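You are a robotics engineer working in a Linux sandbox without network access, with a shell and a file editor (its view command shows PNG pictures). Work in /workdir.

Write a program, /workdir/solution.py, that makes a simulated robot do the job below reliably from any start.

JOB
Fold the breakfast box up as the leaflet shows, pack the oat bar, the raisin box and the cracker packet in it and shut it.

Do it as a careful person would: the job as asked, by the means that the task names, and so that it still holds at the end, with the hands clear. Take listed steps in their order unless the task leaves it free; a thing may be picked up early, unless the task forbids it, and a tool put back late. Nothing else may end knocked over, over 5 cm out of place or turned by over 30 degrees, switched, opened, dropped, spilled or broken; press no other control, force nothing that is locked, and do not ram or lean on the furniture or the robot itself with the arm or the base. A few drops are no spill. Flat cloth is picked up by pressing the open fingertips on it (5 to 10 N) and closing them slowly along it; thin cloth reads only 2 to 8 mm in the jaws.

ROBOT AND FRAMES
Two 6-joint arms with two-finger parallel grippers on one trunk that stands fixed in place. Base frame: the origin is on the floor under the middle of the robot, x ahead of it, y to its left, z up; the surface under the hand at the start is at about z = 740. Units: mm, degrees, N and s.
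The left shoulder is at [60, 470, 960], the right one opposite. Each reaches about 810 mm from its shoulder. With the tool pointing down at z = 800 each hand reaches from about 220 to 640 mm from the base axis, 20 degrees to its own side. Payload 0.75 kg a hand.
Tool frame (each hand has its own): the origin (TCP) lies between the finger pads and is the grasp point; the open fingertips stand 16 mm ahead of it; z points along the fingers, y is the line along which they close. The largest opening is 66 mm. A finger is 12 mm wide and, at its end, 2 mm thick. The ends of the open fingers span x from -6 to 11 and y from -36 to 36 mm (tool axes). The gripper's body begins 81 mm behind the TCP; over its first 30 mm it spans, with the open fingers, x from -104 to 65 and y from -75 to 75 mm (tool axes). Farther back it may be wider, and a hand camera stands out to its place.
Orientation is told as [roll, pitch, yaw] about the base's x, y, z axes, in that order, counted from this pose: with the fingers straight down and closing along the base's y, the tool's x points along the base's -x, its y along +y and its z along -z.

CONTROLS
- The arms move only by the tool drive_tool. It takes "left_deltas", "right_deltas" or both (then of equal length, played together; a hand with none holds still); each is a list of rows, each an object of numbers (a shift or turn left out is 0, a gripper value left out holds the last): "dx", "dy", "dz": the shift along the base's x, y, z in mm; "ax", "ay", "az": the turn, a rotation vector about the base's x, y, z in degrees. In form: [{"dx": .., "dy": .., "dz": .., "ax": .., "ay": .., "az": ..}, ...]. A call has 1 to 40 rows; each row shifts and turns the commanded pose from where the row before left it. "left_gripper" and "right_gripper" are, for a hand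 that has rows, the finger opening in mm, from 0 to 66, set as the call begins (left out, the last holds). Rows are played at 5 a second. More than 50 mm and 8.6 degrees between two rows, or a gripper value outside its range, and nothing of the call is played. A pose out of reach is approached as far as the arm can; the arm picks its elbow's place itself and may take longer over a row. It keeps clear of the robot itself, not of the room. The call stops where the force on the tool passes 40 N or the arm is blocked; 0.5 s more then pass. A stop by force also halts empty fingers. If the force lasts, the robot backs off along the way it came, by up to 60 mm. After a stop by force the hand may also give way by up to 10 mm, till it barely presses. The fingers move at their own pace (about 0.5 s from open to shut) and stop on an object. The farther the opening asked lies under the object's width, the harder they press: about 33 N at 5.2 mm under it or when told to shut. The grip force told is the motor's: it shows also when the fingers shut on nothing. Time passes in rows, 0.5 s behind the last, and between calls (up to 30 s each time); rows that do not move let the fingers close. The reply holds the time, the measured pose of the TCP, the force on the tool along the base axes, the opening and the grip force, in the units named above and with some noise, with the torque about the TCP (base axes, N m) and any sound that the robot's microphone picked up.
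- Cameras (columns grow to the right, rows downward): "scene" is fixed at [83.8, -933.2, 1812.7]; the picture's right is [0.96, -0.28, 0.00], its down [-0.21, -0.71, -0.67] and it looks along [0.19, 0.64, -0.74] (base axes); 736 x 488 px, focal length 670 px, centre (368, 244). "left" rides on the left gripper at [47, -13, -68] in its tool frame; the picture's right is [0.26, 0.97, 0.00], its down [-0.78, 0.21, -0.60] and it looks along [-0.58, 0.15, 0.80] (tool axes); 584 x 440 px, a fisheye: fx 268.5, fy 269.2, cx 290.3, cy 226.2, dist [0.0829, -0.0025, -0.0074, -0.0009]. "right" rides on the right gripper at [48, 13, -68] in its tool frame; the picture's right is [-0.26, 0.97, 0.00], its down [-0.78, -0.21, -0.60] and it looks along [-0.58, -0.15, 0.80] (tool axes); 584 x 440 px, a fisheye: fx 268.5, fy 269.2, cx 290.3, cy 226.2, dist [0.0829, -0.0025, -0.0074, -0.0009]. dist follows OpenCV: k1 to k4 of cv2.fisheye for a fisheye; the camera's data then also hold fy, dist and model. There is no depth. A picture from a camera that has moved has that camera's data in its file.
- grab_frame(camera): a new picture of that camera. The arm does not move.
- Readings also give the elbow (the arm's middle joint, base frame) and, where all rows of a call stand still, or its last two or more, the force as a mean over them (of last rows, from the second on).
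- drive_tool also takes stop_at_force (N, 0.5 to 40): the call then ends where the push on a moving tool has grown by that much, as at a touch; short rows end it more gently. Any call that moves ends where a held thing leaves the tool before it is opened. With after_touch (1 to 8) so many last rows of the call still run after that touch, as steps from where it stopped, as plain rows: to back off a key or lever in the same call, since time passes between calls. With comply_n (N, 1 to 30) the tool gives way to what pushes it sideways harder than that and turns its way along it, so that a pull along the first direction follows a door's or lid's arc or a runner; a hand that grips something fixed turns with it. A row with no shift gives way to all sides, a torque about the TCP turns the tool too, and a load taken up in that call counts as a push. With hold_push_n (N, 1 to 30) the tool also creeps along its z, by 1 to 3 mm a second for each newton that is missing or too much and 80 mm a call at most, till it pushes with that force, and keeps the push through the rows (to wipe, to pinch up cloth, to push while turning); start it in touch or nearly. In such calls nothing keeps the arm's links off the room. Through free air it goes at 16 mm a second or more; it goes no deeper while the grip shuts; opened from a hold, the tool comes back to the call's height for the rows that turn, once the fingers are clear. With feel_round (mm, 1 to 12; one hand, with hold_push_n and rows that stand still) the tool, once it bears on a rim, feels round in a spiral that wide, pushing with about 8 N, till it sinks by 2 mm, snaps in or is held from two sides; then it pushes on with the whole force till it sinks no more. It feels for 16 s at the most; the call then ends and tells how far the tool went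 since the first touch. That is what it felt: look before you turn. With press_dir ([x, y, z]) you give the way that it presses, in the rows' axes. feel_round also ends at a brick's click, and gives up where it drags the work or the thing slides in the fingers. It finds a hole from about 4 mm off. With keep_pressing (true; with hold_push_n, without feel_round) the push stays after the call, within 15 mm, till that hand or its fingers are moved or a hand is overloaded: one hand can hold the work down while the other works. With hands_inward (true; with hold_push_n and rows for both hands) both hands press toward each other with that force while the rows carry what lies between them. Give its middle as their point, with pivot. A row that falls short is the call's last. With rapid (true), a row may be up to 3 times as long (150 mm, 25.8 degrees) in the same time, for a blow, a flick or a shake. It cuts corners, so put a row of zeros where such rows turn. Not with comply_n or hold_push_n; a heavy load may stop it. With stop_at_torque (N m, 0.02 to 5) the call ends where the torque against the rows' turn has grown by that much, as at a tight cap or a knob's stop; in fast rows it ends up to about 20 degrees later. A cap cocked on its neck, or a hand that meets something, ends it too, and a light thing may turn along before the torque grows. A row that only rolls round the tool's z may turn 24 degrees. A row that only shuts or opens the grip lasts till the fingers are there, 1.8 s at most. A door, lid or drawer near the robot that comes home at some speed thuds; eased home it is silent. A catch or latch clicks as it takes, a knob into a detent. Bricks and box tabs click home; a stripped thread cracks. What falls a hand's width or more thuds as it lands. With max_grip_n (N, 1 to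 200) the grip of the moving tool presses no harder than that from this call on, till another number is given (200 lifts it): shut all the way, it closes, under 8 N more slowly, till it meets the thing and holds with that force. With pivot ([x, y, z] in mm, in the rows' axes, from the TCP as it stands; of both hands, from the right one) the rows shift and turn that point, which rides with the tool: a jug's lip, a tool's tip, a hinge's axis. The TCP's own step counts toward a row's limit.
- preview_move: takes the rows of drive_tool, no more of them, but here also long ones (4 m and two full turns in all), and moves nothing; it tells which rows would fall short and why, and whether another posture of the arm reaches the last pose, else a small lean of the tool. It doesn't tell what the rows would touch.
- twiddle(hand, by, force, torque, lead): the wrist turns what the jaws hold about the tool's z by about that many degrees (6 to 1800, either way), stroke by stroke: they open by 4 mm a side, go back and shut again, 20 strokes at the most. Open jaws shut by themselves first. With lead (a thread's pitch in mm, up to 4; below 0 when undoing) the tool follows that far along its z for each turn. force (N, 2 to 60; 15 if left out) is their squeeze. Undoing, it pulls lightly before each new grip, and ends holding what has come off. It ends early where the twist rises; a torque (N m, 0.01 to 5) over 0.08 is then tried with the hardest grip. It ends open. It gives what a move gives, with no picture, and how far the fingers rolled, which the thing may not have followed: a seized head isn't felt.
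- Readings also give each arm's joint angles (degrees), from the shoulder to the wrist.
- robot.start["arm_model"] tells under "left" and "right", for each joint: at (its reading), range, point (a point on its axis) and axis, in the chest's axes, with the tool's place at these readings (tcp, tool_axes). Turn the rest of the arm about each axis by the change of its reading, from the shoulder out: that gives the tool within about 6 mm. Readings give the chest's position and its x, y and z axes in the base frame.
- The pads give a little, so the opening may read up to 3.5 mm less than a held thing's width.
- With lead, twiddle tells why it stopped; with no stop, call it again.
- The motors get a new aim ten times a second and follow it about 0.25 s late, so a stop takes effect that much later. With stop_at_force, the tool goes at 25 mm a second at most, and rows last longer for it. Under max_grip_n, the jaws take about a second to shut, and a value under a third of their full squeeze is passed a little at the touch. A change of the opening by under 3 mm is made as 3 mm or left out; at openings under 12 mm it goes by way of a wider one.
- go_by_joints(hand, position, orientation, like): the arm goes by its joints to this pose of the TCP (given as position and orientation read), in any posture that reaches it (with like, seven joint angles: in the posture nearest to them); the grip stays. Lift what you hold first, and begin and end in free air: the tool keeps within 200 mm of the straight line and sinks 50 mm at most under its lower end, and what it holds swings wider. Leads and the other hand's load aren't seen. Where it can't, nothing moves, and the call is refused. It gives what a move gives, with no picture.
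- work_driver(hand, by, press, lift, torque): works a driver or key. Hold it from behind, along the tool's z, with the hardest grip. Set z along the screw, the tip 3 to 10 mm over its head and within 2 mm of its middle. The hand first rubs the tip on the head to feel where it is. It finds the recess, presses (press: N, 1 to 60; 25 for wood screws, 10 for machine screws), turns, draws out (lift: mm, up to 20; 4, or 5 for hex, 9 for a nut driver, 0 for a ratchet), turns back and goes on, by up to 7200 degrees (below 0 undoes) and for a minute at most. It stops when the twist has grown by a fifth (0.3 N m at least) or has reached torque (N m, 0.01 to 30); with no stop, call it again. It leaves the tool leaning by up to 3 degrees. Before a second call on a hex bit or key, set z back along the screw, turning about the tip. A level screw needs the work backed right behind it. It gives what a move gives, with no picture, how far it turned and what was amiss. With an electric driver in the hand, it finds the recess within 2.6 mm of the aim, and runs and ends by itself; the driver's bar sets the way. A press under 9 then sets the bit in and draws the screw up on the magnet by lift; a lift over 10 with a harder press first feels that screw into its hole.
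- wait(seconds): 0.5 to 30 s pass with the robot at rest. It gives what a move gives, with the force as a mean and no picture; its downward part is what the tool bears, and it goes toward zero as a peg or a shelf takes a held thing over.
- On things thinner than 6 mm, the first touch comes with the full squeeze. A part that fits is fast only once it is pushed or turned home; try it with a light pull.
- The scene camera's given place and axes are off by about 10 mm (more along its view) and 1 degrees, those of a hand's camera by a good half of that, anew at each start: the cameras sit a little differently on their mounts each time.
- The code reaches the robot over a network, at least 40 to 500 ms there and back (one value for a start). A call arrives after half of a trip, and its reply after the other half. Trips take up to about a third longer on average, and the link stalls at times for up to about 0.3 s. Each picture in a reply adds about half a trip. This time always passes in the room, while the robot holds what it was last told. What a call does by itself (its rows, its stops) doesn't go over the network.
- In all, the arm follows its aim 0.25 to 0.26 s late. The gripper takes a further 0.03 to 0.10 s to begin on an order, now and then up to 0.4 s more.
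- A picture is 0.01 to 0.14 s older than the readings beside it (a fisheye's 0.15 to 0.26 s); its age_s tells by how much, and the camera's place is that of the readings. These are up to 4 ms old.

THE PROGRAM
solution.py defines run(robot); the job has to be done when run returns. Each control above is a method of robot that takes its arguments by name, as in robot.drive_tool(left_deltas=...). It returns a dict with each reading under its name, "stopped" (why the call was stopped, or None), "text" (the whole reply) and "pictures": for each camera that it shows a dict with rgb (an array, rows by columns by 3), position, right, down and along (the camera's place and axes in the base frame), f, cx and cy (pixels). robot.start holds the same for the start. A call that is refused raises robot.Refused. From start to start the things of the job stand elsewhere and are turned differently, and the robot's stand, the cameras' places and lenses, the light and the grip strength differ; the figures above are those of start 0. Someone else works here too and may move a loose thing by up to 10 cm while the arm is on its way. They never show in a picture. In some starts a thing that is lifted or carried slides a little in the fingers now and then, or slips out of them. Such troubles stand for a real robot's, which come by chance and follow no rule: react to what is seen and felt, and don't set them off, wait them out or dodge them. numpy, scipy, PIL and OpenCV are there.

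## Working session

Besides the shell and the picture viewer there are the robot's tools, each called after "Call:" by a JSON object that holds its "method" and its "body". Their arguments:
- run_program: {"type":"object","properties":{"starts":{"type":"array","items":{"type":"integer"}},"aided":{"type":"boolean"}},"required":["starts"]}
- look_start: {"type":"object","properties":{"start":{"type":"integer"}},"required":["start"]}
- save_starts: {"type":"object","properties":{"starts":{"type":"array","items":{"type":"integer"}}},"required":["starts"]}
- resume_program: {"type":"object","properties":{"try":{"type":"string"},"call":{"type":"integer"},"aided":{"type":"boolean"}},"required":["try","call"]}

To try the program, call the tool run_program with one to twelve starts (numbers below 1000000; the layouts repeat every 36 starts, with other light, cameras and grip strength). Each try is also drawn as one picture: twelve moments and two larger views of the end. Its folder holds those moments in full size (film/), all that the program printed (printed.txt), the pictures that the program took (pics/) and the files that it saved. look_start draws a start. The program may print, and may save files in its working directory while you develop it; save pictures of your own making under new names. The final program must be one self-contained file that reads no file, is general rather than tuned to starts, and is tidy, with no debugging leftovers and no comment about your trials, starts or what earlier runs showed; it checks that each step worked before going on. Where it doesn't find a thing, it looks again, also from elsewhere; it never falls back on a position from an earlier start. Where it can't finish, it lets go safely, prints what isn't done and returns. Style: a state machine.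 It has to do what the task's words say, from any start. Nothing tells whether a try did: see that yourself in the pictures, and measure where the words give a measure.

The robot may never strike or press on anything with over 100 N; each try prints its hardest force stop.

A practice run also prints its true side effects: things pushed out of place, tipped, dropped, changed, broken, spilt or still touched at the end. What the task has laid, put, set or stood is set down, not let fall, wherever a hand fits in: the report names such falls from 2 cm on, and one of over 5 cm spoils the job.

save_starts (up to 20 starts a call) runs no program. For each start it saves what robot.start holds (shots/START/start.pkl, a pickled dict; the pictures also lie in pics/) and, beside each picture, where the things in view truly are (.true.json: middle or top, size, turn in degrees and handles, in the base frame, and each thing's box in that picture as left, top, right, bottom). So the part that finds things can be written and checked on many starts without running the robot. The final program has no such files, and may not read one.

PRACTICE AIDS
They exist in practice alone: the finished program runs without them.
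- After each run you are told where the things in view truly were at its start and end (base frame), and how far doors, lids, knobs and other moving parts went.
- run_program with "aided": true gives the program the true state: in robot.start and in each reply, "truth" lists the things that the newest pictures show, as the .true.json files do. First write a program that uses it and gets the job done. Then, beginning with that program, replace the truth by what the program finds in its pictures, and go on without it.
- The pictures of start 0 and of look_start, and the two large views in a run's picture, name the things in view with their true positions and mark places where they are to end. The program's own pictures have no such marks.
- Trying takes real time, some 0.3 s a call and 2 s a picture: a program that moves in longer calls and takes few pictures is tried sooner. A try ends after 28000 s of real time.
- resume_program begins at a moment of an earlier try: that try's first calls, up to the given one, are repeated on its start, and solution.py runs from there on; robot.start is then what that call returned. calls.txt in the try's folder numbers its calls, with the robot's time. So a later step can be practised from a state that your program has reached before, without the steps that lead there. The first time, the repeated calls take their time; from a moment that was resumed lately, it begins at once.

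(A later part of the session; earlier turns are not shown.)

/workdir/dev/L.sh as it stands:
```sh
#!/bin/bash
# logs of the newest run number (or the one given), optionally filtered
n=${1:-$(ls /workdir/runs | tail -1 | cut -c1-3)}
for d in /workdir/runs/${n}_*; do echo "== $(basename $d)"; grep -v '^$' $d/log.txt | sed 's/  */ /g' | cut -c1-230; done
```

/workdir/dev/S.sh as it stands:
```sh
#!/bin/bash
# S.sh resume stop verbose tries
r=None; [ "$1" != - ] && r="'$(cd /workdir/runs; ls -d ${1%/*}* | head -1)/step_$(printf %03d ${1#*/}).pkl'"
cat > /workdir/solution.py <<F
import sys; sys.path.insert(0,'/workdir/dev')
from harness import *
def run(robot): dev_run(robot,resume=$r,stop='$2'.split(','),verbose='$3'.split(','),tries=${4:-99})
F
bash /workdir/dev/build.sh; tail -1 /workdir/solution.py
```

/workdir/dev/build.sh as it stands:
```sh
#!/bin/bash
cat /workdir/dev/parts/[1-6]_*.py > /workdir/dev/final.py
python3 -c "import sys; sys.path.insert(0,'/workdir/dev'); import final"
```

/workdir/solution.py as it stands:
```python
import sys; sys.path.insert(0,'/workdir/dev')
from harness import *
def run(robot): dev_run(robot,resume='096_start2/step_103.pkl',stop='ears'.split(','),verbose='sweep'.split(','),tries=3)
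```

Call:
{"method": "resume_program", "body": {"try": "runs/096_start2", "call": 103, "aided": true}}

```text
start 2: the program ran to its end; ended at 308 s after 95 calls; force stops 0; side effects: none; picture: runs/098_start2/film.png
truly, at the start (base frame, mm): breakfast box middle [403.0, -248.0, 741.0], turned -174.0 degrees; oat bar middle [256.0, 19.0, 750.0], turned -67.0 degrees; breakfast box inside top [403.0, -250.0, 743.0], turned -174.0 degrees; raisin box middle [588.0, 141.0, 749.0], turned -73.0 degrees; cracker packet middle [338.0, 147.0, 750.0], turned -64.0 degrees; breakfast box inner wall middle [383.0, -69.0, 741.0], turned to 0.0 degrees (shut 90.0, open 0.0); breakfast box right side middle [283.0, -262.0, 741.0], turned to 0.0 degrees (shut 90.0, open 0.0); breakfast box wall top middle [386.0, -96.0, 741.0], turned to -0.0 degrees (shut 90.0, open 0.0); breakfast box front wall middle [389.0, -123.0, 741.0], turned to -0.0 degrees (shut 90.0, open 0.0); breakfast box right front ear middle [269.0, -135.0, 741.0], turned to -0.0 degrees (shut 90.0, open 0.0); breakfast box left side middle [523.0, -234.0, 741.0], turned to 0.0 degrees (shut 90.0, open 0.0); breakfast box back wall middle [417.0, -373.0, 741.0], turned to -0.0 degrees (shut 90.0, open 0.0); breakfast box right back ear middle [297.0, -386.0, 741.0], turned to 0.0 degrees (shut 90.0, open 0.0); breakfast box left front ear middle [509.0, -108.0, 741.0], turned to -0.0 degrees (shut 90.0, open 0.0); breakfast box left back ear middle [537.0, -359.0, 741.0], turned to 0.0 degrees (shut 90.0, open 0.0); leaflet middle [688.0, -190.0, 873.0], turned -90.0 degrees
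truly, at the end (base frame, mm): breakfast box middle [367.0, -61.0, 741.0], turned 180.0 degrees; oat bar middle [492.0, 350.0, 750.0], turned 0.0 degrees; breakfast box inside top [367.0, -63.0, 743.0], turned 180.0 degrees; raisin box middle [588.0, 141.0, 749.0], turned -73.0 degrees; cracker packet middle [365.0, 340.0, 750.0], turned 1.0 degrees; breakfast box inner wall middle [368.0, 119.0, 742.0], turned to 0.1 degrees (shut 90.0, open 0.0); breakfast box wall top middle [368.0, 92.0, 742.0], turned to -0.1 degrees (shut 90.0, open 0.0); breakfast box lid middle [365.0, -307.0, 742.0], turned to -0.0 degrees (shut 90.0, open 0.0); breakfast box front wall middle [368.0, 65.0, 742.0], turned to 0.1 degrees (shut 90.0, open 0.0); breakfast box back wall middle [366.0, -187.0, 742.0], turned to 0.0 degrees (shut 90.0, open 0.0); breakfast box left back ear middle [479.0, -181.0, 765.0], turned to -38.1 degrees (shut 90.0, open 0.0); breakfast box left front ear middle [482.0, 60.0, 765.0], turned to -38.1 degrees (shut 90.0, open 0.0); breakfast box right front ear middle [253.0, 63.0, 764.0], turned to -33.4 degrees (shut 90.0, open 0.0); breakfast box right back ear middle [253.0, -181.0, 764.0], turned to -33.5 degrees (shut 90.0, open 0.0); breakfast box left lid wing middle [476.0, -311.0, 742.0], turned to 0.3 degrees (shut 90.0, open 0.0); breakfast box right lid wing middle [254.0, -310.0, 742.0], turned to 0.8 degrees (shut 90.0, open 0.0)
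truly, parts that move: breakfast box inner wall turns from 90 (shut) to 0 (open) degrees: 0 at the start, 0 to 0.2 on the way, 0.1 at the end; breakfast box right side turns from 90 (shut) to 0 (open) degrees: 0 at the start, 0 to 157.8 on the way, 85.5 at the end; breakfast box wall top turns from 90 (shut) to 0 (open) degrees: -0 at the start, -0.1 to -0 on the way, -0.1 at the end; breakfast box front wall turns from 90 (shut) to 0 (open) degrees: -0 at the start, -0 to 0.3 on the way, 0.1 at the end; breakfast box right front ear turns from 90 (shut) to 0 (open) degrees: -0 at the start, -65 to -0 on the way, -33.4 at the end; breakfast box left side turns from 90 (shut) to 0 (open) degrees: 0 at the start, 0 to 160.9 on the way, 89.3 at the end; breakfast box back wall turns from 90 (shut) to 0 (open) degrees: -0 at the start, -0 to 0.5 on the way, 0 at the end; breakfast box right back ear turns from 90 (shut) to 0 (open) degrees: 0 at the start, -64.9 to 0.1 on the way, -33.5 at the end
```

```bash
cd /workdir; bash dev/L.sh | cut -c1-150
```

```text
== 098_start2
SIDE_WALLS 103
 survey 106 t185 [406 -57 1.7] err [1.0 4.7 0.1] 300/305 ns 6/(7.1)
 > sweep near side
 sweep:16 111 r [-124 -40 67] e [1.4 0.6 0.5] F [0, 1, 4] w60 ns=7.1 nfe=0.0 nbe=0.1 406.0 -63.0
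 sweep:17 112 r [-123 -41 15.8] e [-0.4 -0.6 0.3] F [1, 1, 4] w60 ns=7.1 nfe=0.0 nbe=0.1 406.0 -63.0
 sweep:18 113 r [-119 -40 4.7] e [0.6 0.2 1.2] F [-5, -5, 4] w60 ns=7.1 nfe=0.0 nbe=0.1 406.0 -63.0
 sweep:20 114 r [-113 -38 5.2] e [0.1 2.6 1.7] F [-10, -9, 3] w61 ns=6.1 nfe=0.0 nbe=0.1 406.0 -63.0
 sweep:21 115 r [-110 -37 16.3] e [-4.4 3.2 -5.4] F [-5, -2, -10] w61 ns=20.1 nfe=0.0 nbe=0.1 407.0 -63.0
 sweep:21 116 r [-107 -37 19.3] e [-2.1 3.2 -2.5] F [-5, -1, -10] w61 ns=23.4 nfe=0.0 nbe=0.1 408.0 -63.0
 sweep:21 117 r [-106 -38 21] e [-0.5 3.0 -1.0] F [-5, 1, -9] w61 ns=25.2 nfe=0.0 nbe=0.1 409.0 -63.0
 sweep:21 118 r [-94 -37 33] e [-6.9 3.6 -3.0] F [-8, -4, -7] w61 ns=42.1 nfe=0.0 nbe=0.1 413.0 -62.0
 sweep:21 119 r [-92 -37 34] e [-4.7 3.9 -1.7] F [-8, -1, -6] w62 ns=44.1 nfe=0.0 nbe=0.1 413.0 -62.0
 sweep:21 120 r [-89 -37 35] e [-2.0 3.6 -0.8] F [-7, 2, -5] w62 ns=45.5 nfe=0.0 nbe=0.1 415.0 -61.0
 sweep:21 121 r [-61 -33 47] e [3.3 6.9 2.8] F [-11, -5, -1] w61 ns=81.6 nfe=0.0 nbe=0.1 418.0 -60.0
 sweep:21 122 r [-61 -34 47] e [3.4 6.0 2.3] F [-7, -1, 0] w61 ns=81.7 nfe=0.0 nbe=0.1 418.0 -60.0
 sweep:21 123 r [-62 -36 46] e [2.7 4.7 2.1] F [-1, 4, 0] w61 ns=80.9 nfe=0.0 nbe=0.1 418.0 -60.0
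 sweep:21 124 r [-53 -35 39] e [-5.0 5.3 -0.3] F [-12, -7, 5] w61 ns=91.2 nfe=0.0 nbe=0.1 418.0 -60.0
 sweep:21 125 r [-51 -35 39] e [-3.0 5.2 -0.4] F [-9, -4, 4] w61 ns=93.9 nfe=0.0 nbe=0.1 418.0 -60.0
 sweep:21 126 r [-51 -35 39] e [-2.6 5.1 -0.5] F [-10, -3, 2] w61 ns=94.4 nfe=0.0 nbe=0.1 418.0 -60.0
 sweep:21 127 r [-44 -36 31] e [-6.7 4.8 -0.2] F [-10, -6, 9] w61 ns=109.2 nfe=0.0 nbe=0.1 418.0 -60.0
 sweep:21 128 r [-43 -36 31] e [-5.1 5.0 -0.8] F [-11, -3, 4] w61 ns=112.3 nfe=0.0 nbe=0.1 418.0 -60.0
 sweep:21 129 r [-41 -36 30] e [-3.9 4.7 -1.1] F [-9, -1, 5] w61 ns=114.7 nfe=0.0 nbe=0.1 418.0 -60.0
 sweep:21 130 r [-32 -36 23] e [-1.5 4.2 2.1] F [-8, -6, 17] w60 ns=137.5 nfe=-4.0 nbe=-4.0 418.0 -60.0
 sweep:21 131 r [-32 -36 22] e [-0.8 4.0 1.2] F [-8, -5, 16] w60 ns=140.4 nfe=-11.1 nbe=-11.0 418.0 -60.0
 sweep:21 132 r [-31 -36 22] e [-0.6 4.0 0.9] F [-4, 0, 15] w60 ns=141.2 nfe=-13.8 nbe=-13.8 418.0 -60.0
 sweep:21 133 r [-30 -36 20] e [-1.8 4.2 8.3] F [-10, -11, 28] w61 ns=145.4 nfe=-22.5 nbe=-22.5 418.0 -60.0
 sweep:21 134 r [-29 -36 18.7] e [-0.8 4.2 6.7] F [-11, -8, 28] w61 ns=149.4 nfe=-35.7 nbe=-35.6 418.0 -60.0
 sweep:21 135 r [-27 -36 15.1] e [0.8 4.2 3.1] F [-6, -3, 24] w60 ns=157.8 nfe=-65.0 nbe=-64.9 418.0 -60.0
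 sweep:23 136 r [-91 -40 77] e [0.1 0.4 0.5] F [5, 7, -4] w60 ns=85.8 nfe=-33.5 nbe=-33.6 418.0 -60.0
SIDE_WALLS 137
 survey 140 t224 [414 -52 2.8] err [0.8 5.3 0.1] 313/332 ns 88/(85.7) nfe -35/-33.5 nbe -33/-33.6
 > move_box
SIDE_WALLS 148
 survey 151 t246 [380 -52 1.3] err [0.8 5.2 0.0] 312/330
 > nip right far side
SIDE_WALLS 161
 survey 164 t268 [371 -56 0.8] err [1.4 5.3 0.0] 281/293 fs 14/(14.2)
 > sweep far side
 sweep:16 169 r [127 -77 66] e [1.6 1.6 -0.8] F [-10, -7, 2] w60 fs=14.2 ffe=0.1 fbe=0.3 370.0 -61.0
 sweep:17 170 r [123 -76 17.7] e [0.5 2.3 2.2] F [0, 0, 3] w60 fs=14.2 ffe=0.1 fbe=0.3 370.0 -61.0
 sweep:18 171 r [121 -77 6.8] e [1.1 1.1 3.3] F [3, 1, 3] w60 fs=14.2 ffe=0.1 fbe=0.3 370.0 -61.0
 sweep:20 172 r [111 -77 3.2] e [-0.6 1.6 -0.3] F [16, 8, -4] w61 fs=14.2 ffe=0.1 fbe=0.3 370.0 -62.0
 sweep:21 173 r [103 -80 18.1] e [-1.9 -1.5 -3.7] F [16, 8, -6] w61 fs=32.8 ffe=0.1 fbe=0.3 369.0 -63.0
 sweep:21 174 r [103 -80 18.3] e [-2.0 -1.7 -3.5] F [10, 5, -6] w61 fs=33.1 ffe=0.1 fbe=0.3 369.0 -63.0
 sweep:21 175 r [103 -80 18.3] e [-1.9 -1.7 -3.5] F [15, 8, -8] w60 fs=33.3 ffe=0.1 fbe=0.3 369.0 -64.0
 sweep:21 176 r [90 -81 32] e [2.6 -2.6 -4.2] F [15, 8, -7] w61 fs=55.1 ffe=0.1 fbe=0.3 368.0 -64.0
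 sweep:21 177 r [88 -81 33] e [0.9 -2.8 -3.0] F [10, 5, -8] w61 fs=57.5 ffe=0.1 fbe=0.3 368.0 -64.0
 sweep:21 178 r [88 -81 33] e [0.6 -2.7 -2.8] F [15, 5, -8] w61 fs=57.9 ffe=0.1 fbe=0.3 368.0 -64.0
 sweep:21 179 r [63 -81 41] e [-1.7 -2.7 -3.0] F [15, 7, -4] w61 fs=91.4 ffe=0.1 fbe=0.3 368.0 -64.0
 sweep:21 180 r [62 -81 41] e [-2.1 -2.5 -2.9] F [12, 5, -7] w61 fs=92.0 ffe=0.1 fbe=0.3 368.0 -64.0
 sweep:21 181 r [62 -81 41] e [-2.2 -2.4 -2.9] F [7, 1, -8] w61 fs=92.1 ffe=0.1 fbe=0.3 368.0 -64.0
 sweep:21 182 r [47 -81 38] e [-0.6 -2.6 -1.7] F [11, 6, -3] w61 fs=115.1 ffe=0.1 fbe=0.3 368.0 -65.0
 sweep:21 183 r [47 -81 38] e [-0.7 -2.5 -1.7] F [10, 3, -3] w61 fs=115.3 ffe=0.1 fbe=0.3 368.0 -65.0
 sweep:21 184 r [48 -81 38] e [-0.5 -2.4 -1.6] F [9, 3, -3] w61 fs=115.2 ffe=0.1 fbe=0.3 368.0 -65.0
 sweep:21 185 r [40 -81 33] e [2.3 -2.4 1.9] F [10, 4, 1] w60 fs=129.2 ffe=0.1 fbe=0.3 368.0 -65.0
 sweep:21 186 r [39 -81 33] e [1.7 -2.3 1.3] F [10, 4, 2] w60 fs=130.9 ffe=0.1 fbe=0.2 368.0 -65.0
 sweep:21 187 r [39 -81 32] e [1.3 -2.0 0.9] F [9, 2, 3] w60 fs=131.9 ffe=0.0 fbe=0.1 368.0 -65.0
 sweep:21 188 r [38 -80 26] e [7.1 -1.4 4.8] F [3, -2, 18] w60 fs=138.9 ffe=-6.6 fbe=-6.6 368.0 -65.0
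 sweep:21 189 r [37 -80 24] e [5.6 -1.5 3.2] F [8, 1, 18] w60 fs=142.8 ffe=-16.6 fbe=-16.6 368.0 -65.0
 sweep:21 190 r [35 -80 23] e [4.2 -1.4 2.0] F [4, -2, 18] w61 fs=145.6 ffe=-23.9 fbe=-23.9 368.0 -65.0
 sweep:21 191 r [35 -80 21] e [6.9 -1.4 8.7] F [2, -3, 27] w59 fs=149.8 ffe=-37.4 fbe=-37.4 368.0 -65.0
 sweep:21 192 r [32 -80 15.4] e [4.0 -1.1 3.5] F [-2, -5, 27] w60 fs=160.1 ffe=-73.1 fbe=-73.0 368.0 -65.0
 sweep:21 193 r [32 -80 14.9] e [4.0 -1.0 3.0] F [-2, -5, 29] w59 fs=160.9 ffe=-77.8 fbe=-77.7 368.0 -65.0
 sweep:23 194 r [91 -76 75] e [-0.5 2.8 -1.4] F [0, 2, -4] w60 fs=89.4 ffe=-38.1 fbe=-38.1 368.0 -65.0
SIDE_WALLS 195
 survey 198 t307 [368 -55 -0.3] err [1.3 5.7 0.1] 299/337 fs 90/(89.3) ffe -41/-38.1 fbe -36/-38.1
END 198 t 307.2
```

```bash
cd /workdir/dev; bash S.sh - none none
```

```text
def run(robot): dev_run(robot,resume=None,stop='none'.split(','),verbose='none'.split(','),tries=99)
```

Call:
{"method": "run_program", "body": {"starts": [6,9,11,13,14,17], "aided": true}}

```text
start 6: the program ran to its end; ended at 1158 s after 598 calls; force stops 0; side effects: none; picture: runs/099_start6/film.png
truly, at the start (base frame, mm): breakfast box middle [475.0, -259.0, 741.0], turned -159.0 degrees; oat bar middle [328.0, 59.0, 750.0], turned 82.0 degrees; breakfast box inside top [475.0, -261.0, 743.0], turned -159.0 degrees; raisin box middle [482.0, 128.0, 749.0], turned 49.0 degrees; cracker packet middle [625.0, 79.0, 750.0], turned 120.0 degrees; breakfast box right side middle [362.0, -303.0, 741.0], turned to 0.0 degrees (shut 90.0, open 0.0); breakfast box right front ear middle [316.0, -185.0, 741.0], turned to -0.0 degrees (shut 90.0, open 0.0); breakfast box right back ear middle [408.0, -420.0, 741.0], turned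 to 0.0 degrees (shut 90.0, open 0.0); breakfast box front wall middle [429.0, -142.0, 741.0], turned to -0.0 degrees (shut 90.0, open 0.0); breakfast box back wall middle [521.0, -376.0, 741.0], turned to -0.0 degrees (shut 90.0, open 0.0); breakfast box wall top middle [419.0, -117.0, 741.0], turned to 0.0 degrees (shut 90.0, open 0.0); breakfast box inner wall middle [409.0, -92.0, 741.0], turned to 0.0 degrees (shut 90.0, open 0.0); breakfast box left side middle [587.0, -215.0, 741.0], turned to 0.0 degrees (shut 90.0, open 0.0); breakfast box right lid wing middle [463.0, -532.0, 741.0], turned to 0.0 degrees (shut 90.0, open 0.0); breakfast box left front ear middle [541.0, -97.0, 741.0], turned to -0.0 degrees (shut 90.0, open 0.0); breakfast box left back ear middle [633.0, -332.0, 741.0], turned to 0.0 degrees (shut 90.0, open 0.0)
truly, at the end (base frame, mm): breakfast box middle [325.0, 195.0, 741.0], turned -160.0 degrees; oat bar middle [347.0, 146.0, 753.0], turned -163.0 degrees; breakfast box inside top [325.0, 193.0, 743.0], turned -160.0 degrees; raisin box middle [351.0, 229.0, 752.0], turned -70.0 degrees; cracker packet middle [283.0, 210.0, 753.0], turned 110.0 degrees; breakfast box right side middle [234.0, 162.0, 766.0], turned to 90.8 degrees (shut 90.0, open 0.0); breakfast box wall top middle [292.0, 287.0, 790.0], turned to 80.5 degrees (shut 90.0, open 0.0); breakfast box inner wall middle [293.0, 284.0, 767.0], turned to 98.5 degrees (shut 90.0, open 0.0); breakfast box front wall middle [290.0, 291.0, 766.0], turned to 89.5 degrees (shut 90.0, open 0.0); breakfast box lid flap middle [437.0, -118.0, 840.0], turned to 61.6 degrees (shut 90.0, open 0.0); breakfast box lid middle [405.0, -29.0, 790.0], turned to -2.2 degrees (shut 90.0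, open 0.0); breakfast box left lid wing middle [488.0, 4.0, 809.0], turned to 98.8 degrees (shut 90.0, open 0.0); breakfast box right lid wing middle [318.0, -57.0, 809.0], turned to 92.7 degrees (shut 90.0, open 0.0); breakfast box right back ear middle [293.0, 78.0, 765.0], turned to 88.4 degrees (shut 90.0, open 0.0); breakfast box back wall middle [367.0, 78.0, 750.0], turned to 21.1 degrees (shut 90.0, open 0.0); breakfast box left side middle [416.0, 227.0, 766.0], turned to 90.0 degrees (shut 90.0, open 0.0)
truly, parts that move: breakfast box right side turns from 90 (shut) to 0 (open) degrees: 0 at the start, 0 to 161.2 on the way, 90.8 at the end; breakfast box right front ear turns from 90 (shut) to 0 (open) degrees: -0 at the start, -78.8 to 166.2 on the way, 89.6 at the end; breakfast box right back ear turns from 90 (shut) to 0 (open) degrees: 0 at the start, -78.9 to 166.4 on the way, 88.4 at the end; breakfast box front wall turns from 90 (shut) to 0 (open) degrees: -0 at the start, -0.1 to 90.5 on the way, 89.5 at the end; breakfast box back wall turns from 90 (shut) to 0 (open) degrees: -0 at the start, -0.3 to 81 on the way, 21.1 at the end; breakfast box wall top turns from 90 (shut) to 0 (open) degrees: 0 at the start, -0.1 to 100.1 on the way, 80.5 at the end; breakfast box inner wall turns from 90 (shut) to 0 (open) degrees: 0 at the start, -0.2 to 111.1 on the way, 98.5 at the end; breakfast box left side turns from 90 (shut) to 0 (open) degrees: 0 at the start, 0 to 160.3 on the way, 90 at the end
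Setback at packing: the left hand cannot reach its goal
Setback at packing: the left hand fell short
Setback at shutting the lid: the box has been moved
Setback at shutting the lid: the left hand fell short
Setback at shutting the lid: the box has been moved
Gave up (setbacks at shutting the lid: 3 tries). Not done: shutting the lid.

start 9: the program ran to its end; ended at 1021 s after 578 calls; force stops 0; side effects: none; picture: runs/099_start9/film.png
truly, at the start (base frame, mm): breakfast box middle [478.0, 0.0, 741.0], turned -168.0 degrees; oat bar middle [336.0, 332.0, 750.0], turned -125.0 degrees; breakfast box inside top [478.0, -2.0, 743.0], turned -168.0 degrees; raisin box middle [592.0, 311.0, 749.0], turned 118.0 degrees; cracker packet middle [447.0, 304.0, 750.0], turned -109.0 degrees; breakfast box right side middle [360.0, -26.0, 741.0], turned to 0.0 degrees (shut 90.0, open 0.0); breakfast box right back ear middle [387.0, -148.0, 741.0], turned to 0.0 degrees (shut 90.0, open 0.0); breakfast box right front ear middle [333.0, 99.0, 741.0], turned to -0.0 degrees (shut 90.0, open 0.0); breakfast box back wall middle [504.0, -123.0, 741.0], turned to -0.0 degrees (shut 90.0, open 0.0); breakfast box front wall middle [451.0, 123.0, 741.0], turned to -0.0 degrees (shut 90.0, open 0.0); breakfast box wall top middle [446.0, 149.0, 741.0], turned to 0.0 degrees (shut 90.0, open 0.0); breakfast box inner wall middle [440.0, 176.0, 741.0], turned to 0.0 degrees (shut 90.0, open 0.0); breakfast box right lid wing middle [422.0, -268.0, 741.0], turned to 0.0 degrees (shut 90.0, open 0.0); breakfast box left side middle [596.0, 25.0, 741.0], turned to 0.0 degrees (shut 90.0, open 0.0); breakfast box lid middle [530.0, -241.0, 741.0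], turned to 0.0 degrees (shut 90.0, open 0.0); breakfast box left back ear middle [622.0, -97.0, 741.0], turned to 0.0 degrees (shut 90.0, open 0.0)
truly, at the end (base frame, mm): breakfast box inside top [376.0, 177.0, 743.0], turned 179.0 degrees; breakfast box wall top middle [378.0, 277.0, 790.0], turned to 80.9 degrees (shut 90.0, open 0.0); breakfast box front wall middle [378.0, 280.0, 766.0], turned to 89.6 degrees (shut 90.0, open 0.0); breakfast box inner wall middle [378.0, 274.0, 767.0], turned to 99.3 degrees (shut 90.0, open 0.0); breakfast box back wall middle [375.0, 76.0, 766.0], turned to 87.5 degrees (shut 90.0, open 0.0); breakfast box lid middle [376.0, 171.0, 786.0], turned to 94.4 degrees (shut 90.0, open 0.0); breakfast box left side middle [473.0, 177.0, 766.0], turned to 89.5 degrees (shut 90.0, open 0.0); breakfast box right side middle [280.0, 180.0, 766.0], turned to 90.1 degrees (shut 90.0, open 0.0); breakfast box right lid wing middle [284.0, 175.0, 767.0], turned to 88.6 degrees (shut 90.0, open 0.0); leaflet middle [792.0, -40.0, 873.0], turned -97.0 degrees
truly, parts that move: breakfast box right side turns from 90 (shut) to 0 (open) degrees: 0 at the start, 0 to 160.5 on the way, 90.1 at the end; breakfast box right back ear turns from 90 (shut) to 0 (open) degrees: 0 at the start, -76.5 to 168.9 on the way, 89.6 at the end; breakfast box right front ear turns from 90 (shut) to 0 (open) degrees: -0 at the start, -76.6 to 164.1 on the way, 89.6 at the end; breakfast box back wall turns from 90 (shut) to 0 (open) degrees: -0 at the start, -0.3 to 90.5 on the way, 87.5 at the end; breakfast box front wall turns from 90 (shut) to 0 (open) degrees: -0 at the start, -0.2 to 90.6 on the way, 89.6 at the end; breakfast box wall top turns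 from 90 (shut) to 0 (open) degrees: 0 at the start, -0.6 to 97.9 on the way, 80.9 at the end; breakfast box inner wall turns from 90 (shut) to 0 (open) degrees: 0 at the start, 0 to 111.1 on the way, 99.3 at the end; breakfast box right lid wing turns from 90 (shut) to 0 (open) degrees: 0 at the start, 0 to 172 on the way, 88.6 at the end
The box is folded, packed and shut.

start 11: the program ran to its end; ended at 1087 s after 522 calls; force stops 4, the hardest at 49 N; side effects: none; picture: runs/099_start11/film.png
truly, at the start (base frame, mm): breakfast box middle [315.0, -186.0, 741.0], turned 159.0 degrees; oat bar middle [257.0, 163.0, 750.0], turned 43.0 degrees; breakfast box inside top [314.0, -188.0, 743.0], turned 159.0 degrees; raisin box middle [604.0, 107.0, 749.0], turned 114.0 degrees; cracker packet middle [414.0, 96.0, 750.0], turned -106.0 degrees; breakfast box left side middle [427.0, -231.0, 741.0], turned to 0.0 degrees (shut 90.0, open 0.0); breakfast box front wall middle [361.0, -69.0, 741.0], turned to -0.0 degrees (shut 90.0, open 0.0); breakfast box left front ear middle [473.0, -112.0, 741.0], turned to -0.0 degrees (shut 90.0, open 0.0); breakfast box wall top middle [371.0, -44.0, 741.0], turned to -0.0 degrees (shut 90.0, open 0.0); breakfast box inner wall middle [381.0, -19.0, 741.0], turned to 0.0 degrees (shut 90.0, open 0.0); breakfast box right side middle [202.0, -142.0, 741.0], turned to 0.0 degrees (shut 90.0, open 0.0); breakfast box back wall middle [269.0, -303.0, 741.0], turned to -0.0 degrees (shut 90.0, open 0.0); breakfast box right front ear middle [249.0, -24.0, 741.0], turned to -0.0 degrees (shut 90.0, open 0.0); breakfast box left back ear middle [381.0, -347.0, 741.0], turned to 0.0 degrees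 (shut 90.0, open 0.0); leaflet middle [675.0, -209.0, 873.0], turned -102.0 degrees; breakfast box right back ear middle [157.0, -259.0, 741.0], turned to 0.0 degrees (shut 90.0, open 0.0)
truly, at the end (base frame, mm): breakfast box middle [380.0, -48.0, 741.0], turned 179.0 degrees; oat bar middle [355.0, 350.0, 750.0], turned 0.0 degrees; breakfast box inside top [380.0, -50.0, 743.0], turned 179.0 degrees; raisin box middle [604.0, 107.0, 749.0], turned 114.0 degrees; cracker packet middle [480.0, 339.0, 750.0], turned -4.0 degrees; breakfast box inner wall middle [381.0, 60.0, 790.0], turned to 82.2 degrees (shut 90.0, open 0.0); breakfast box wall top middle [382.0, 83.0, 783.0], turned to 35.6 degrees (shut 90.0, open 0.0); breakfast box front wall middle [382.0, 68.0, 761.0], turned to 52.3 degrees (shut 90.0, open 0.0); breakfast box right front ear middle [314.0, 52.0, 766.0], turned to 88.2 degrees (shut 90.0, open 0.0); breakfast box left front ear middle [448.0, 50.0, 765.0], turned to 89.5 degrees (shut 90.0, open 0.0); breakfast box right back ear middle [309.0, -146.0, 765.0], turned to 87.7 degrees (shut 90.0, open 0.0); breakfast box left back ear middle [447.0, -148.0, 765.0], turned to 88.7 degrees (shut 90.0, open 0.0); breakfast box back wall middle [378.0, -174.0, 742.0], turned to 0.0 degrees (shut 90.0, open 0.0); breakfast box right side middle [283.0, -46.0, 766.0], turned to 90.0 degrees (shut 90.0, open 0.0); breakfast box left side middle [476.0, -49.0, 766.0], turned to 91.3 degrees (shut 90.0, open 0.0); breakfast box lid middle [376.0, -294.0, 742.0], turned to -0.0 degrees (shut 90.0, open 0.0)
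truly, parts that move: breakfast box left side turns from 90 (shut) to 0 (open) degrees: 0 at the start, 0 to 161.1 on the way, 91.3 at the end; breakfast box front wall turns from 90 (shut) to 0 (open) degrees: -0 at the start, -0.2 to 91.2 on the way, 52.3 at the end; breakfast box left front ear turns from 90 (shut) to 0 (open) degrees: -0 at the start, -78.8 to 165.4 on the way, 89.5 at the end; breakfast box wall top turns from 90 (shut) to 0 (open) degrees: -0 at the start, -0.2 to 104.9 on the way, 35.6 at the end; breakfast box inner wall turns from 90 (shut) to 0 (open) degrees: 0 at the start, 0 to 142.3 on the way, 82.2 at the end; breakfast box right side turns from 90 (shut) to 0 (open) degrees: 0 at the start, 0 to 161.2 on the way, 90 at the end; breakfast box back wall turns from 90 (shut) to 0 (open) degrees: -0 at the start, -0.9 to 1.3 on the way, 0 at the end; breakfast box right front ear turns from 90 (shut) to 0 (open) degrees: -0 at the start, -78.9 to 164.8 on the way, 88.2 at the end
Setback at the front wall: stopped in row 6 (left hand): the force on the tool passed its limit at 40 N (the readings are from after the stop); the commanded pose is now the measured one
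Setback at the front wall: stopped in row 2 (left hand): the force on the tool passed its limit at 49 N (the readings are from after the stop); the commanded pose is now the measured one
Setback at the front wall: stopped in row 2 (left hand): the force on the tool passed its limit at 47 N (the readings are from after the stop); the commanded pose is now the measured one
Gave up (setbacks at the front wall: 3 tries). Not done: the front wall, moving the tray, the back wall, the lid's wings, the lid's flap, packing, shutting the lid.

start 13: the program ran to its end; ended at 428 s after 235 calls; force stops 2, the hardest at 54 N; side effects: none; picture: runs/099_start13/film.png
truly, at the start (base frame, mm): breakfast box middle [478.0, -175.0, 741.0], turned -161.0 degrees; oat bar middle [555.0, 387.0, 750.0], turned 158.0 degrees; breakfast box inside top [479.0, -177.0, 743.0], turned -161.0 degrees; raisin box middle [468.0, 212.0, 749.0], turned -141.0 degrees; cracker packet middle [613.0, 109.0, 750.0], turned -17.0 degrees; breakfast box front wall middle [438.0, -56.0, 741.0], turned to -0.0 degrees (shut 90.0, open 0.0); breakfast box right front ear middle [323.0, -93.0, 741.0], turned to -0.0 degrees (shut 90.0, open 0.0); breakfast box right side middle [364.0, -214.0, 741.0], turned to 0.0 degrees (shut 90.0, open 0.0); breakfast box wall top middle [429.0, -30.0, 741.0], turned to -0.0 degrees (shut 90.0, open 0.0); breakfast box inner wall middle [420.0, -5.0, 741.0], turned to 0.0 degrees (shut 90.0, open 0.0); breakfast box left front ear middle [551.0, -16.0, 741.0], turned to -0.0 degrees (shut 90.0, open 0.0); breakfast box left side middle [592.0, -136.0, 741.0], turned to 0.0 degrees (shut 90.0, open 0.0); breakfast box back wall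 middle [519.0, -294.0, 741.0], turned to -0.0 degrees (shut 90.0, open 0.0); breakfast box right back ear middle [404.0, -332.0, 741.0], turned to 0.0 degrees (shut 90.0, open 0.0); breakfast box left back ear middle [632.0, -255.0, 741.0], turned to 0.0 degrees (shut 90.0, open 0.0); breakfast box lid middle [557.0, -408.0, 741.0], turned to 0.0 degrees (shut 90.0, open 0.0)
truly, at the end (base frame, mm): breakfast box middle [378.0, -35.0, 741.0], turned -173.0 degrees; oat bar middle [555.0, 387.0, 750.0], turned 158.0 degrees; breakfast box inside top [379.0, -37.0, 743.0], turned -173.0 degrees; raisin box middle [350.0, 350.0, 749.0], turned 180.0 degrees; cracker packet middle [613.0, 109.0, 750.0], turned -17.0 degrees; breakfast box right front ear middle [250.0, 70.0, 767.0], turned to -40.7 degrees (shut 90.0, open 0.0); breakfast box right side middle [284.0, -47.0, 766.0], turned to 93.1 degrees (shut 90.0, open 0.0); breakfast box front wall middle [362.0, 90.0, 742.0], turned to 0.4 degrees (shut 90.0, open 0.0); breakfast box wall top middle [359.0, 117.0, 742.0], turned to -0.0 degrees (shut 90.0, open 0.0); breakfast box inner wall middle [356.0, 143.0, 742.0], turned to 0.1 degrees (shut 90.0, open 0.0); breakfast box right back ear middle [301.0, -171.0, 765.0], turned to 2.3 degrees (shut 90.0, open 0.0); breakfast box left side middle [474.0, -23.0, 766.0], turned to 90.9 degrees (shut 90.0, open 0.0); breakfast box left front ear middle [477.0, 99.0, 766.0], turned to -39.9 degrees (shut 90.0, open 0.0); breakfast box back wall middle [394.0, -160.0, 742.0], turned to 0.1 degrees (shut 90.0, open 0.0); breakfast box lid middle [409.0, -280.0, 742.0], turned to -0.1 degrees (shut 90.0, open 0.0); breakfast box right lid wing middle [300.0, -297.0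, 742.0], turned to 1.4 degrees (shut 90.0, open 0.0)
truly, parts that move: breakfast box front wall turns from 90 (shut) to 0 (open) degrees: -0 at the start, -0.1 to 1.5 on the way, 0.4 at the end; breakfast box right front ear turns from 90 (shut) to 0 (open) degrees: -0 at the start, -78.9 to -0 on the way, -40.7 at the end; breakfast box right side turns from 90 (shut) to 0 (open) degrees: 0 at the start, 0 to 161.7 on the way, 93.1 at the end; breakfast box wall top turns from 90 (shut) to 0 (open) degrees: -0 at the start, -0.2 to -0 on the way, -0 at the end; breakfast box inner wall turns from 90 (shut) to 0 (open) degrees: 0 at the start, 0 to 0.2 on the way, 0.1 at the end; breakfast box left front ear turns from 90 (shut) to 0 (open) degrees: -0 at the start, -78.8 to 0.2 on the way, -39.9 at the end; breakfast box left side turns from 90 (shut) to 0 (open) degrees: 0 at the start, 0 to 161.3 on the way, 90.9 at the end; breakfast box back wall turns from 90 (shut) to 0 (open) degrees: -0 at the start, -6.4 to 0.3 on the way, 0.1 at the end
Setback at the side walls: the box has been moved
Setback at the side walls: stopped in row 1 (right hand): the force on the tool passed its limit at 40 N (the readings are from after the stop); the commanded pose is now the measured one
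Setback at the ears: the box has been moved
Setback at the ears: stopped in row 3 (right hand): the force on the tool passed its limit at 54 N (the readings are from after the stop); the commanded pose is now the measured one
Setback at the ears: the box has been moved
Gave up (setbacks at the ears: 3 tries). Not done: the ears, the front wall, moving the tray, the back wall, the lid's wings, the lid's flap, packing, shutting the lid.

start 14: the program ran to its end; ended at 1124 s after 627 calls; force stops 0; side effects: none; picture: runs/099_start14/film.png
truly, at the start (base frame, mm): breakfast box middle [341.0, -52.0, 741.0], turned -161.0 degrees; oat bar middle [404.0, 244.0, 750.0], turned 15.0 degrees; breakfast box inside top [342.0, -53.0, 743.0], turned -161.0 degrees; raisin box middle [527.0, 162.0, 749.0], turned 107.0 degrees; cracker packet middle [219.0, 286.0, 750.0], turned -151.0 degrees; breakfast box right side middle [227.0, -91.0, 741.0], turned to 0.0 degrees (shut 90.0, open 0.0); breakfast box right front ear middle [186.0, 30.0, 741.0], turned to -0.0 degrees (shut 90.0, open 0.0); breakfast box front wall middle [300.0, 67.0, 741.0], turned to -0.0 degrees (shut 90.0, open 0.0); breakfast box right back ear middle [268.0, -209.0, 741.0], turned to 0.0 degrees (shut 90.0, open 0.0); breakfast box back wall middle [382.0, -170.0, 741.0], turned to -0.0 degrees (shut 90.0, open 0.0); breakfast box wall top middle [291.0, 93.0, 741.0], turned to -0.0 degrees (shut 90.0, open 0.0); breakfast box inner wall middle [282.0, 119.0, 741.0], turned to 0.0 degrees (shut 90.0, open 0.0); breakfast box left side middle [455.0, -12.0, 741.0], turned to 0.0 degrees (shut 90.0, open 0.0); breakfast box left front ear middle [413.0, 108.0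, 741.0], turned to -0.0 degrees (shut 90.0, open 0.0); breakfast box left back ear middle [496.0, -131.0, 741.0], turned to 0.0 degrees (shut 90.0, open 0.0); breakfast box right lid wing middle [318.0, -324.0, 741.0], turned to 0.0 degrees (shut 90.0, open 0.0)
truly, at the end (base frame, mm): breakfast box wall top middle [393.0, 269.0, 790.0], turned to 80.6 degrees (shut 90.0, open 0.0); breakfast box front wall middle [393.0, 273.0, 766.0], turned to 89.5 degrees (shut 90.0, open 0.0); breakfast box inner wall middle [393.0, 266.0, 767.0], turned to 98.4 degrees (shut 90.0, open 0.0); breakfast box back wall middle [382.0, 69.0, 766.0], turned to 87.5 degrees (shut 90.0, open 0.0); breakfast box lid middle [387.0, 164.0, 786.0], turned to 94.4 degrees (shut 90.0, open 0.0); breakfast box right side middle [292.0, 176.0, 766.0], turned to 91.4 degrees (shut 90.0, open 0.0); breakfast box right lid wing middle [295.0, 172.0, 767.0], turned to 89.5 degrees (shut 90.0, open 0.0); breakfast box left side middle [484.0, 166.0, 766.0], turned to 89.6 degrees (shut 90.0, open 0.0); leaflet middle [700.0, -139.0, 873.0], turned -77.0 degrees
truly, parts that move: breakfast box right side turns from 90 (shut) to 0 (open) degrees: 0 at the start, 0 to 161 on the way, 91.4 at the end; breakfast box right front ear turns from 90 (shut) to 0 (open) degrees: -0 at the start, -78.2 to 164.1 on the way, 89.6 at the end; breakfast box front wall turns from 90 (shut) to 0 (open) degrees: -0 at the start, -0.2 to 90.6 on the way, 89.5 at the end; breakfast box right back ear turns from 90 (shut) to 0 (open) degrees: 0 at the start, -78.2 to 167.7 on the way, 89.6 at the end; breakfast box back wall turns from 90 (shut) to 0 (open) degrees: -0 at the start, -0.2 to 90.5 on the way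, 87.5 at the end; breakfast box wall top turns from 90 (shut) to 0 (open) degrees: -0 at the start, -0.7 to 102.3 on the way, 80.6 at the end; breakfast box inner wall turns from 90 (shut) to 0 (open) degrees: 0 at the start, -0.1 to 111.1 on the way, 98.4 at the end; breakfast box left side turns from 90 (shut) to 0 (open) degrees: 0 at the start, 0 to 161 on the way, 89.6 at the end
Setback at packing: the oat bar is not in the fingers
The box is folded, packed and shut.

start 17: the program ran to its end; ended at 1010 s after 588 calls; force stops 0; side effects: none; picture: runs/099_start17/film.png
truly, at the start (base frame, mm): breakfast box middle [351.0, 16.0, 741.0], turned -164.0 degrees; oat bar middle [242.0, 282.0, 750.0], turned 119.0 degrees; breakfast box inside top [351.0, 14.0, 743.0], turned -164.0 degrees; raisin box middle [339.0, 329.0, 749.0], turned -153.0 degrees; cracker packet middle [522.0, 207.0, 750.0], turned -14.0 degrees; breakfast box back wall middle [386.0, -105.0, 741.0], turned to -0.0 degrees (shut 90.0, open 0.0); breakfast box right side middle [235.0, -18.0, 741.0], turned to 0.0 degrees (shut 90.0, open 0.0); breakfast box right back ear middle [271.0, -138.0, 741.0], turned to 0.0 degrees (shut 90.0, open 0.0); breakfast box left side middle [467.0, 50.0, 741.0], turned to 0.0 degrees (shut 90.0, open 0.0); breakfast box left back ear middle [502.0, -71.0, 741.0], turned to 0.0 degrees (shut 90.0, open 0.0); breakfast box front wall middle [315.0, 136.0, 741.0], turned to -0.0 degrees (shut 90.0, open 0.0); breakfast box wall top middle [308.0, 163.0, 741.0], turned to 0.0 degrees (shut 90.0, open 0.0); breakfast box right front ear middle [199.0, 104.0, 741.0], turned to -0.0 degrees (shut 90.0, open 0.0); breakfast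 box lid middle [420.0, -221.0, 741.0], turned to 0.0 degrees (shut 90.0, open 0.0); breakfast box left front ear middle [431.0, 172.0, 741.0], turned to -0.0 degrees (shut 90.0, open 0.0); breakfast box inner wall middle [300.0, 188.0, 741.0], turned to 0.0 degrees (shut 90.0, open 0.0)
truly, at the end (base frame, mm): breakfast box wall top middle [391.0, 253.0, 790.0], turned to 79.7 degrees (shut 90.0, open 0.0); breakfast box front wall middle [392.0, 257.0, 766.0], turned to 89.5 degrees (shut 90.0, open 0.0); breakfast box inner wall middle [391.0, 250.0, 767.0], turned to 99.3 degrees (shut 90.0, open 0.0); breakfast box back wall middle [380.0, 53.0, 766.0], turned to 87.5 degrees (shut 90.0, open 0.0); breakfast box lid middle [386.0, 148.0, 786.0], turned to 94.4 degrees (shut 90.0, open 0.0); breakfast box left side middle [482.0, 150.0, 766.0], turned to 90.0 degrees (shut 90.0, open 0.0); breakfast box right side middle [290.0, 161.0, 766.0], turned to 90.9 degrees (shut 90.0, open 0.0); leaflet middle [728.0, -216.0, 873.0], turned -98.0 degrees
truly, parts that move: breakfast box back wall turns from 90 (shut) to 0 (open) degrees: -0 at the start, -0.7 to 90.5 on the way, 87.5 at the end; breakfast box right side turns from 90 (shut) to 0 (open) degrees: 0 at the start, 0 to 160.8 on the way, 90.9 at the end; breakfast box right back ear turns from 90 (shut) to 0 (open) degrees: 0 at the start, -77.7 to 166.6 on the way, 89.5 at the end; breakfast box left side turns from 90 (shut) to 0 (open) degrees: 0 at the start, 0 to 149 on the way, 90 at the end; breakfast box left back ear turns from 90 (shut) to 0 (open) degrees: 0 at the start, -35.3 to 168.6 on the way, 89.4 at the end; breakfast box front wall turns from 90 (shut) to 0 (open) degrees: -0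 at the start, -0.2 to 90.5 on the way, 89.5 at the end; breakfast box wall top turns from 90 (shut) to 0 (open) degrees: 0 at the start, -0.4 to 101 on the way, 79.7 at the end; breakfast box right front ear turns from 90 (shut) to 0 (open) degrees: -0 at the start, -77.8 to 160.7 on the way, 89.6 at the end
The box is folded, packed and shut.
```

```bash
cd /workdir; bash dev/C.sh | sed 's/ ERR\[[^]]*\]//g'
```

```text
== 099_start11
move_packet:o:b move_packet:c:p (47) drag_blank (57) drag_blank (67) (85) nip:n:s (96) nip:n:s (107) sweep:n:s (140) move_box (151) nip:f:s (163) nip:f:s (175) move_box (186) sweep:f:s (220) move_box (231) ear:n:n:b:e (249) ear:f:f:b:e (267) ear:n:n:f:e (285) ear:f:f:f:e (303) move_box (314) nip:i (325 inner 10) break_wall_top (345 front 29) lock_front (363 front 51 top 83/34 inner 115/77) lock_front STOP371:l40N let_go (379 front 52 top 84/34 inner 112/76) lock_front (397 front 52 top 90/26 inner 106/77) lock_front (415 front 52 top 85/30 inner 112/80) lock_front (433 front 52 top 74/31 inner 122/82) move_box (444 front 48 top 74/35 inner 125/82) lock_front STOP454:l49N let_go (463 front 52 top 64/36 inner 49/82) lock_front STOP477:l47N let_go (486 front 52 top 84/36 inner 112/82) move_box (497 top 82/36 inner 116/82) move_box (508 top 80/36 inner 118/82) lock_front STOP518:l47N let_go 
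  !!Gave up (setbacks at the front wall: 3 tries). Not done: the front wall, moving the  END 522 t 1086.8
== 099_start13
move_packet:r:b (33) drag_blank (43) drag_blank (53) (71) nip:n:s 
  !!Setback at the side walls: the box has been moved let_go (80) nip:n:s (90) sweep:n:s STOP114:r40N let_go (121) move_box (132) nip:f:s (144) sweep:f:s (178) ear:n:n:b:e 
  !!Setback at the ears: the box has been moved let_go (187) ear:n:n:b:e STOP196:r54N let_go (203 nbe -45/-7) ear:n:n:b:e 
  !!Setback at the ears: the box has been moved let_go (212) ear:n:n:b:e (229) move_box let_go 
  !!Gave up (setbacks at the ears: 3 tries). Not done: the ears, the front wall, moving  END 235 t 428.4
== 099_start14
move_packet:r:b (33) drag_blank (43) drag_blank (53) (71) nip:n:s (82) sweep:n:s (116) move_box (127) nip:f:s (139) nip:f:s (152) move_box (163) sweep:f:s (197) ear:n:n:b:e (215) ear:f:f:b:e (233) move_box (244) ear:n:n:f:e (262) ear:f:f:f:e (280) nip:i (291 inner 9) break_wall_top (311 front 33) lock_front "323 heard: click, click" (329 front 90 top 70/80 inner 99) move_packet:c:p move_packet:o:b move_box (392) break_back_wall (408 lid -1) raise_back_wall (420 lid -1) start_wing:n (437 lid -2 ns 90 nw 17) wing:n sweep:n:w (467 lid -1 ns 90 nw 90) start_wing:f (484 lid -2 ns 91 nw 89 fw 17) wing:f sweep:f:w (520 lid -2 ns 91 nw 89 fw 98) tuck (538 lid -2 tuck 61 ns 91 nw 89) move_packet:o:b 
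  !!Setback at packing: the oat bar is not in the fingers let_go (553) move_packet:o:b (570) move_packet:c:p (587 nw 89) move_packet:r:b (604 lid -2 nw 89) shut_lid (627 lid 94 tuck 85) 
  !!The box is folded, packed and shut. END 627 t 1123.2
== 099_start17
move_packet:c:p (33) drag_blank (43) (61) nip:n:s (72) nip:n:s (83) sweep:n:s (113) move_box (124) nip:f:s (136) nip:f:s (148) move_box (159) sweep:f:s "183 right hand out of reach, approached as far as the a" "185 right hand out of reach, approached as far as the a" "186 right hand out of reach, approached as far as the a" (192) move_box (203) ear:n:n:b:e "210 right hand out of reach, approached as far as the a" (221) ear:f:f:b:e (239) ear:n:n:f:e (260) ear:f:f:f:e (278) nip:i (289 inner 11) break_wall_top (309 front 32) lock_front "321 heard: click, click" (327 front 90 inner 99) move_packet:o:b move_box (368) break_back_wall (384 lid -2) raise_back_wall (396 lid -1) start_wing:n (413 lid -1 nw 17) wing:n sweep:n:w (445 lid -1 nw 95) start_wing:f (462 lid -2 nw 95 fw 17) wing:f sweep:f:w (496 lid -1 nw 95 fw 92) tuck (514 lid -2 tuck 58 nw 95) move_packet:o:b (531) move_packet:c:p (548 lid -2) move_packet:r:b (565 lid -2 nw 95) shut_lid (588 lid 94 tuck 71/85 fs 90) 
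  !!The box is folded, packed and shut. END 588 t 1009.8
== 099_start6
move_packet:o:b move_packet:r:b (53) drag_blank (63) drag_blank (73) (91) nip:n:s (102) sweep:n:s (135) move_box (146) nip:f:s (158) sweep:f:s (192) ear:n:n:b:e "199 right hand out of reach, approached as far as the a" (210) ear:f:f:b:e (228) ear:n:n:f:e (246) ear:f:f:f:e (264) nip:i (275 inner 9) break_wall_top (295 front 27) move_box (306) lock_front "318 heard: click, click" (324 front 90 top 70/80 inner 99) move_box (341) break_back_wall (357 lid -1) raise_back_wall (369 lid -1) start_wing:n (386 lid -1 nw 17) wing:n sweep:n:w (417 lid -1 nw 93) start_wing:f (434 lid -2 fw 16) wing:f sweep:f:w (470 lid -1 nw 93 fw 99) tuck (488 lid -2 tuck 62) move_packet:o:b (505) move_packet:c:p nudge_packet:c:p 
  !!Setback at packing: the left hand cannot reach its goal let_go "514 left hand out of reach, approached as far as the ar" (517) 
  !!Setback at packing: the left hand fell short let_go (526 nw 93) (531) move_packet:c:p (548) move_packet:r:b (565) move_box 
  !!Setback at shutting the lid: the box has been moved let_go (574) move_box "575 left hand out of reach, approached as far as the ar" "576 left hand out of reach, approached as far as the ar" 
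  !!Setback at shutting the lid: the left hand fell short let_go (583) move_box "584 left hand out of reach, approached as far as the ar" 
  !!Setback at shutting the lid: the box has been moved let_go (592) move_box "594 left hand out of reach, approached as far as the ar" let_go 
  !!Gave up (setbacks at shutting the lid: 3 tries). Not done: shutting the lid. END 598 t 1157.4
== 099_start9
(19) drag_blank (29) drag_blank (39) (57) nip:n:s (68) move_box drag_blank (78) sweep:n:s (111) move_box (122) nip:f:s (134) sweep:f:s (168) move_box (179) ear:n:n:b:e (197) ear:f:f:b:e (215) ear:n:n:f:e (233) ear:f:f:f:e (251) nip:i (262 inner 10) break_wall_top (282 front 35) lock_front "294 heard: click, click" (300 front 90 inner 100) move_packet:o:b move_packet:c:p move_box (357) break_back_wall (373 lid -1) raise_back_wall (385 lid -1) start_wing:n (402 lid -2 nw 17) wing:n sweep:n:w (429 lid -1 nw 89) start_wing:f (446 lid -1 nw 89 fw 16) wing:f sweep:f:w (482 lid -2 nw 89 fw 96) tuck (496 lid -1 tuck 55) move_packet:o:b (513 tuck 55) move_packet:c:p (538 tuck 55) move_packet:r:b (555 tuck 55) shut_lid (578 lid 94 tuck 59/84 fs 90) 
  !!The box is folded, packed and shut. END 578 t 1020.6
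```

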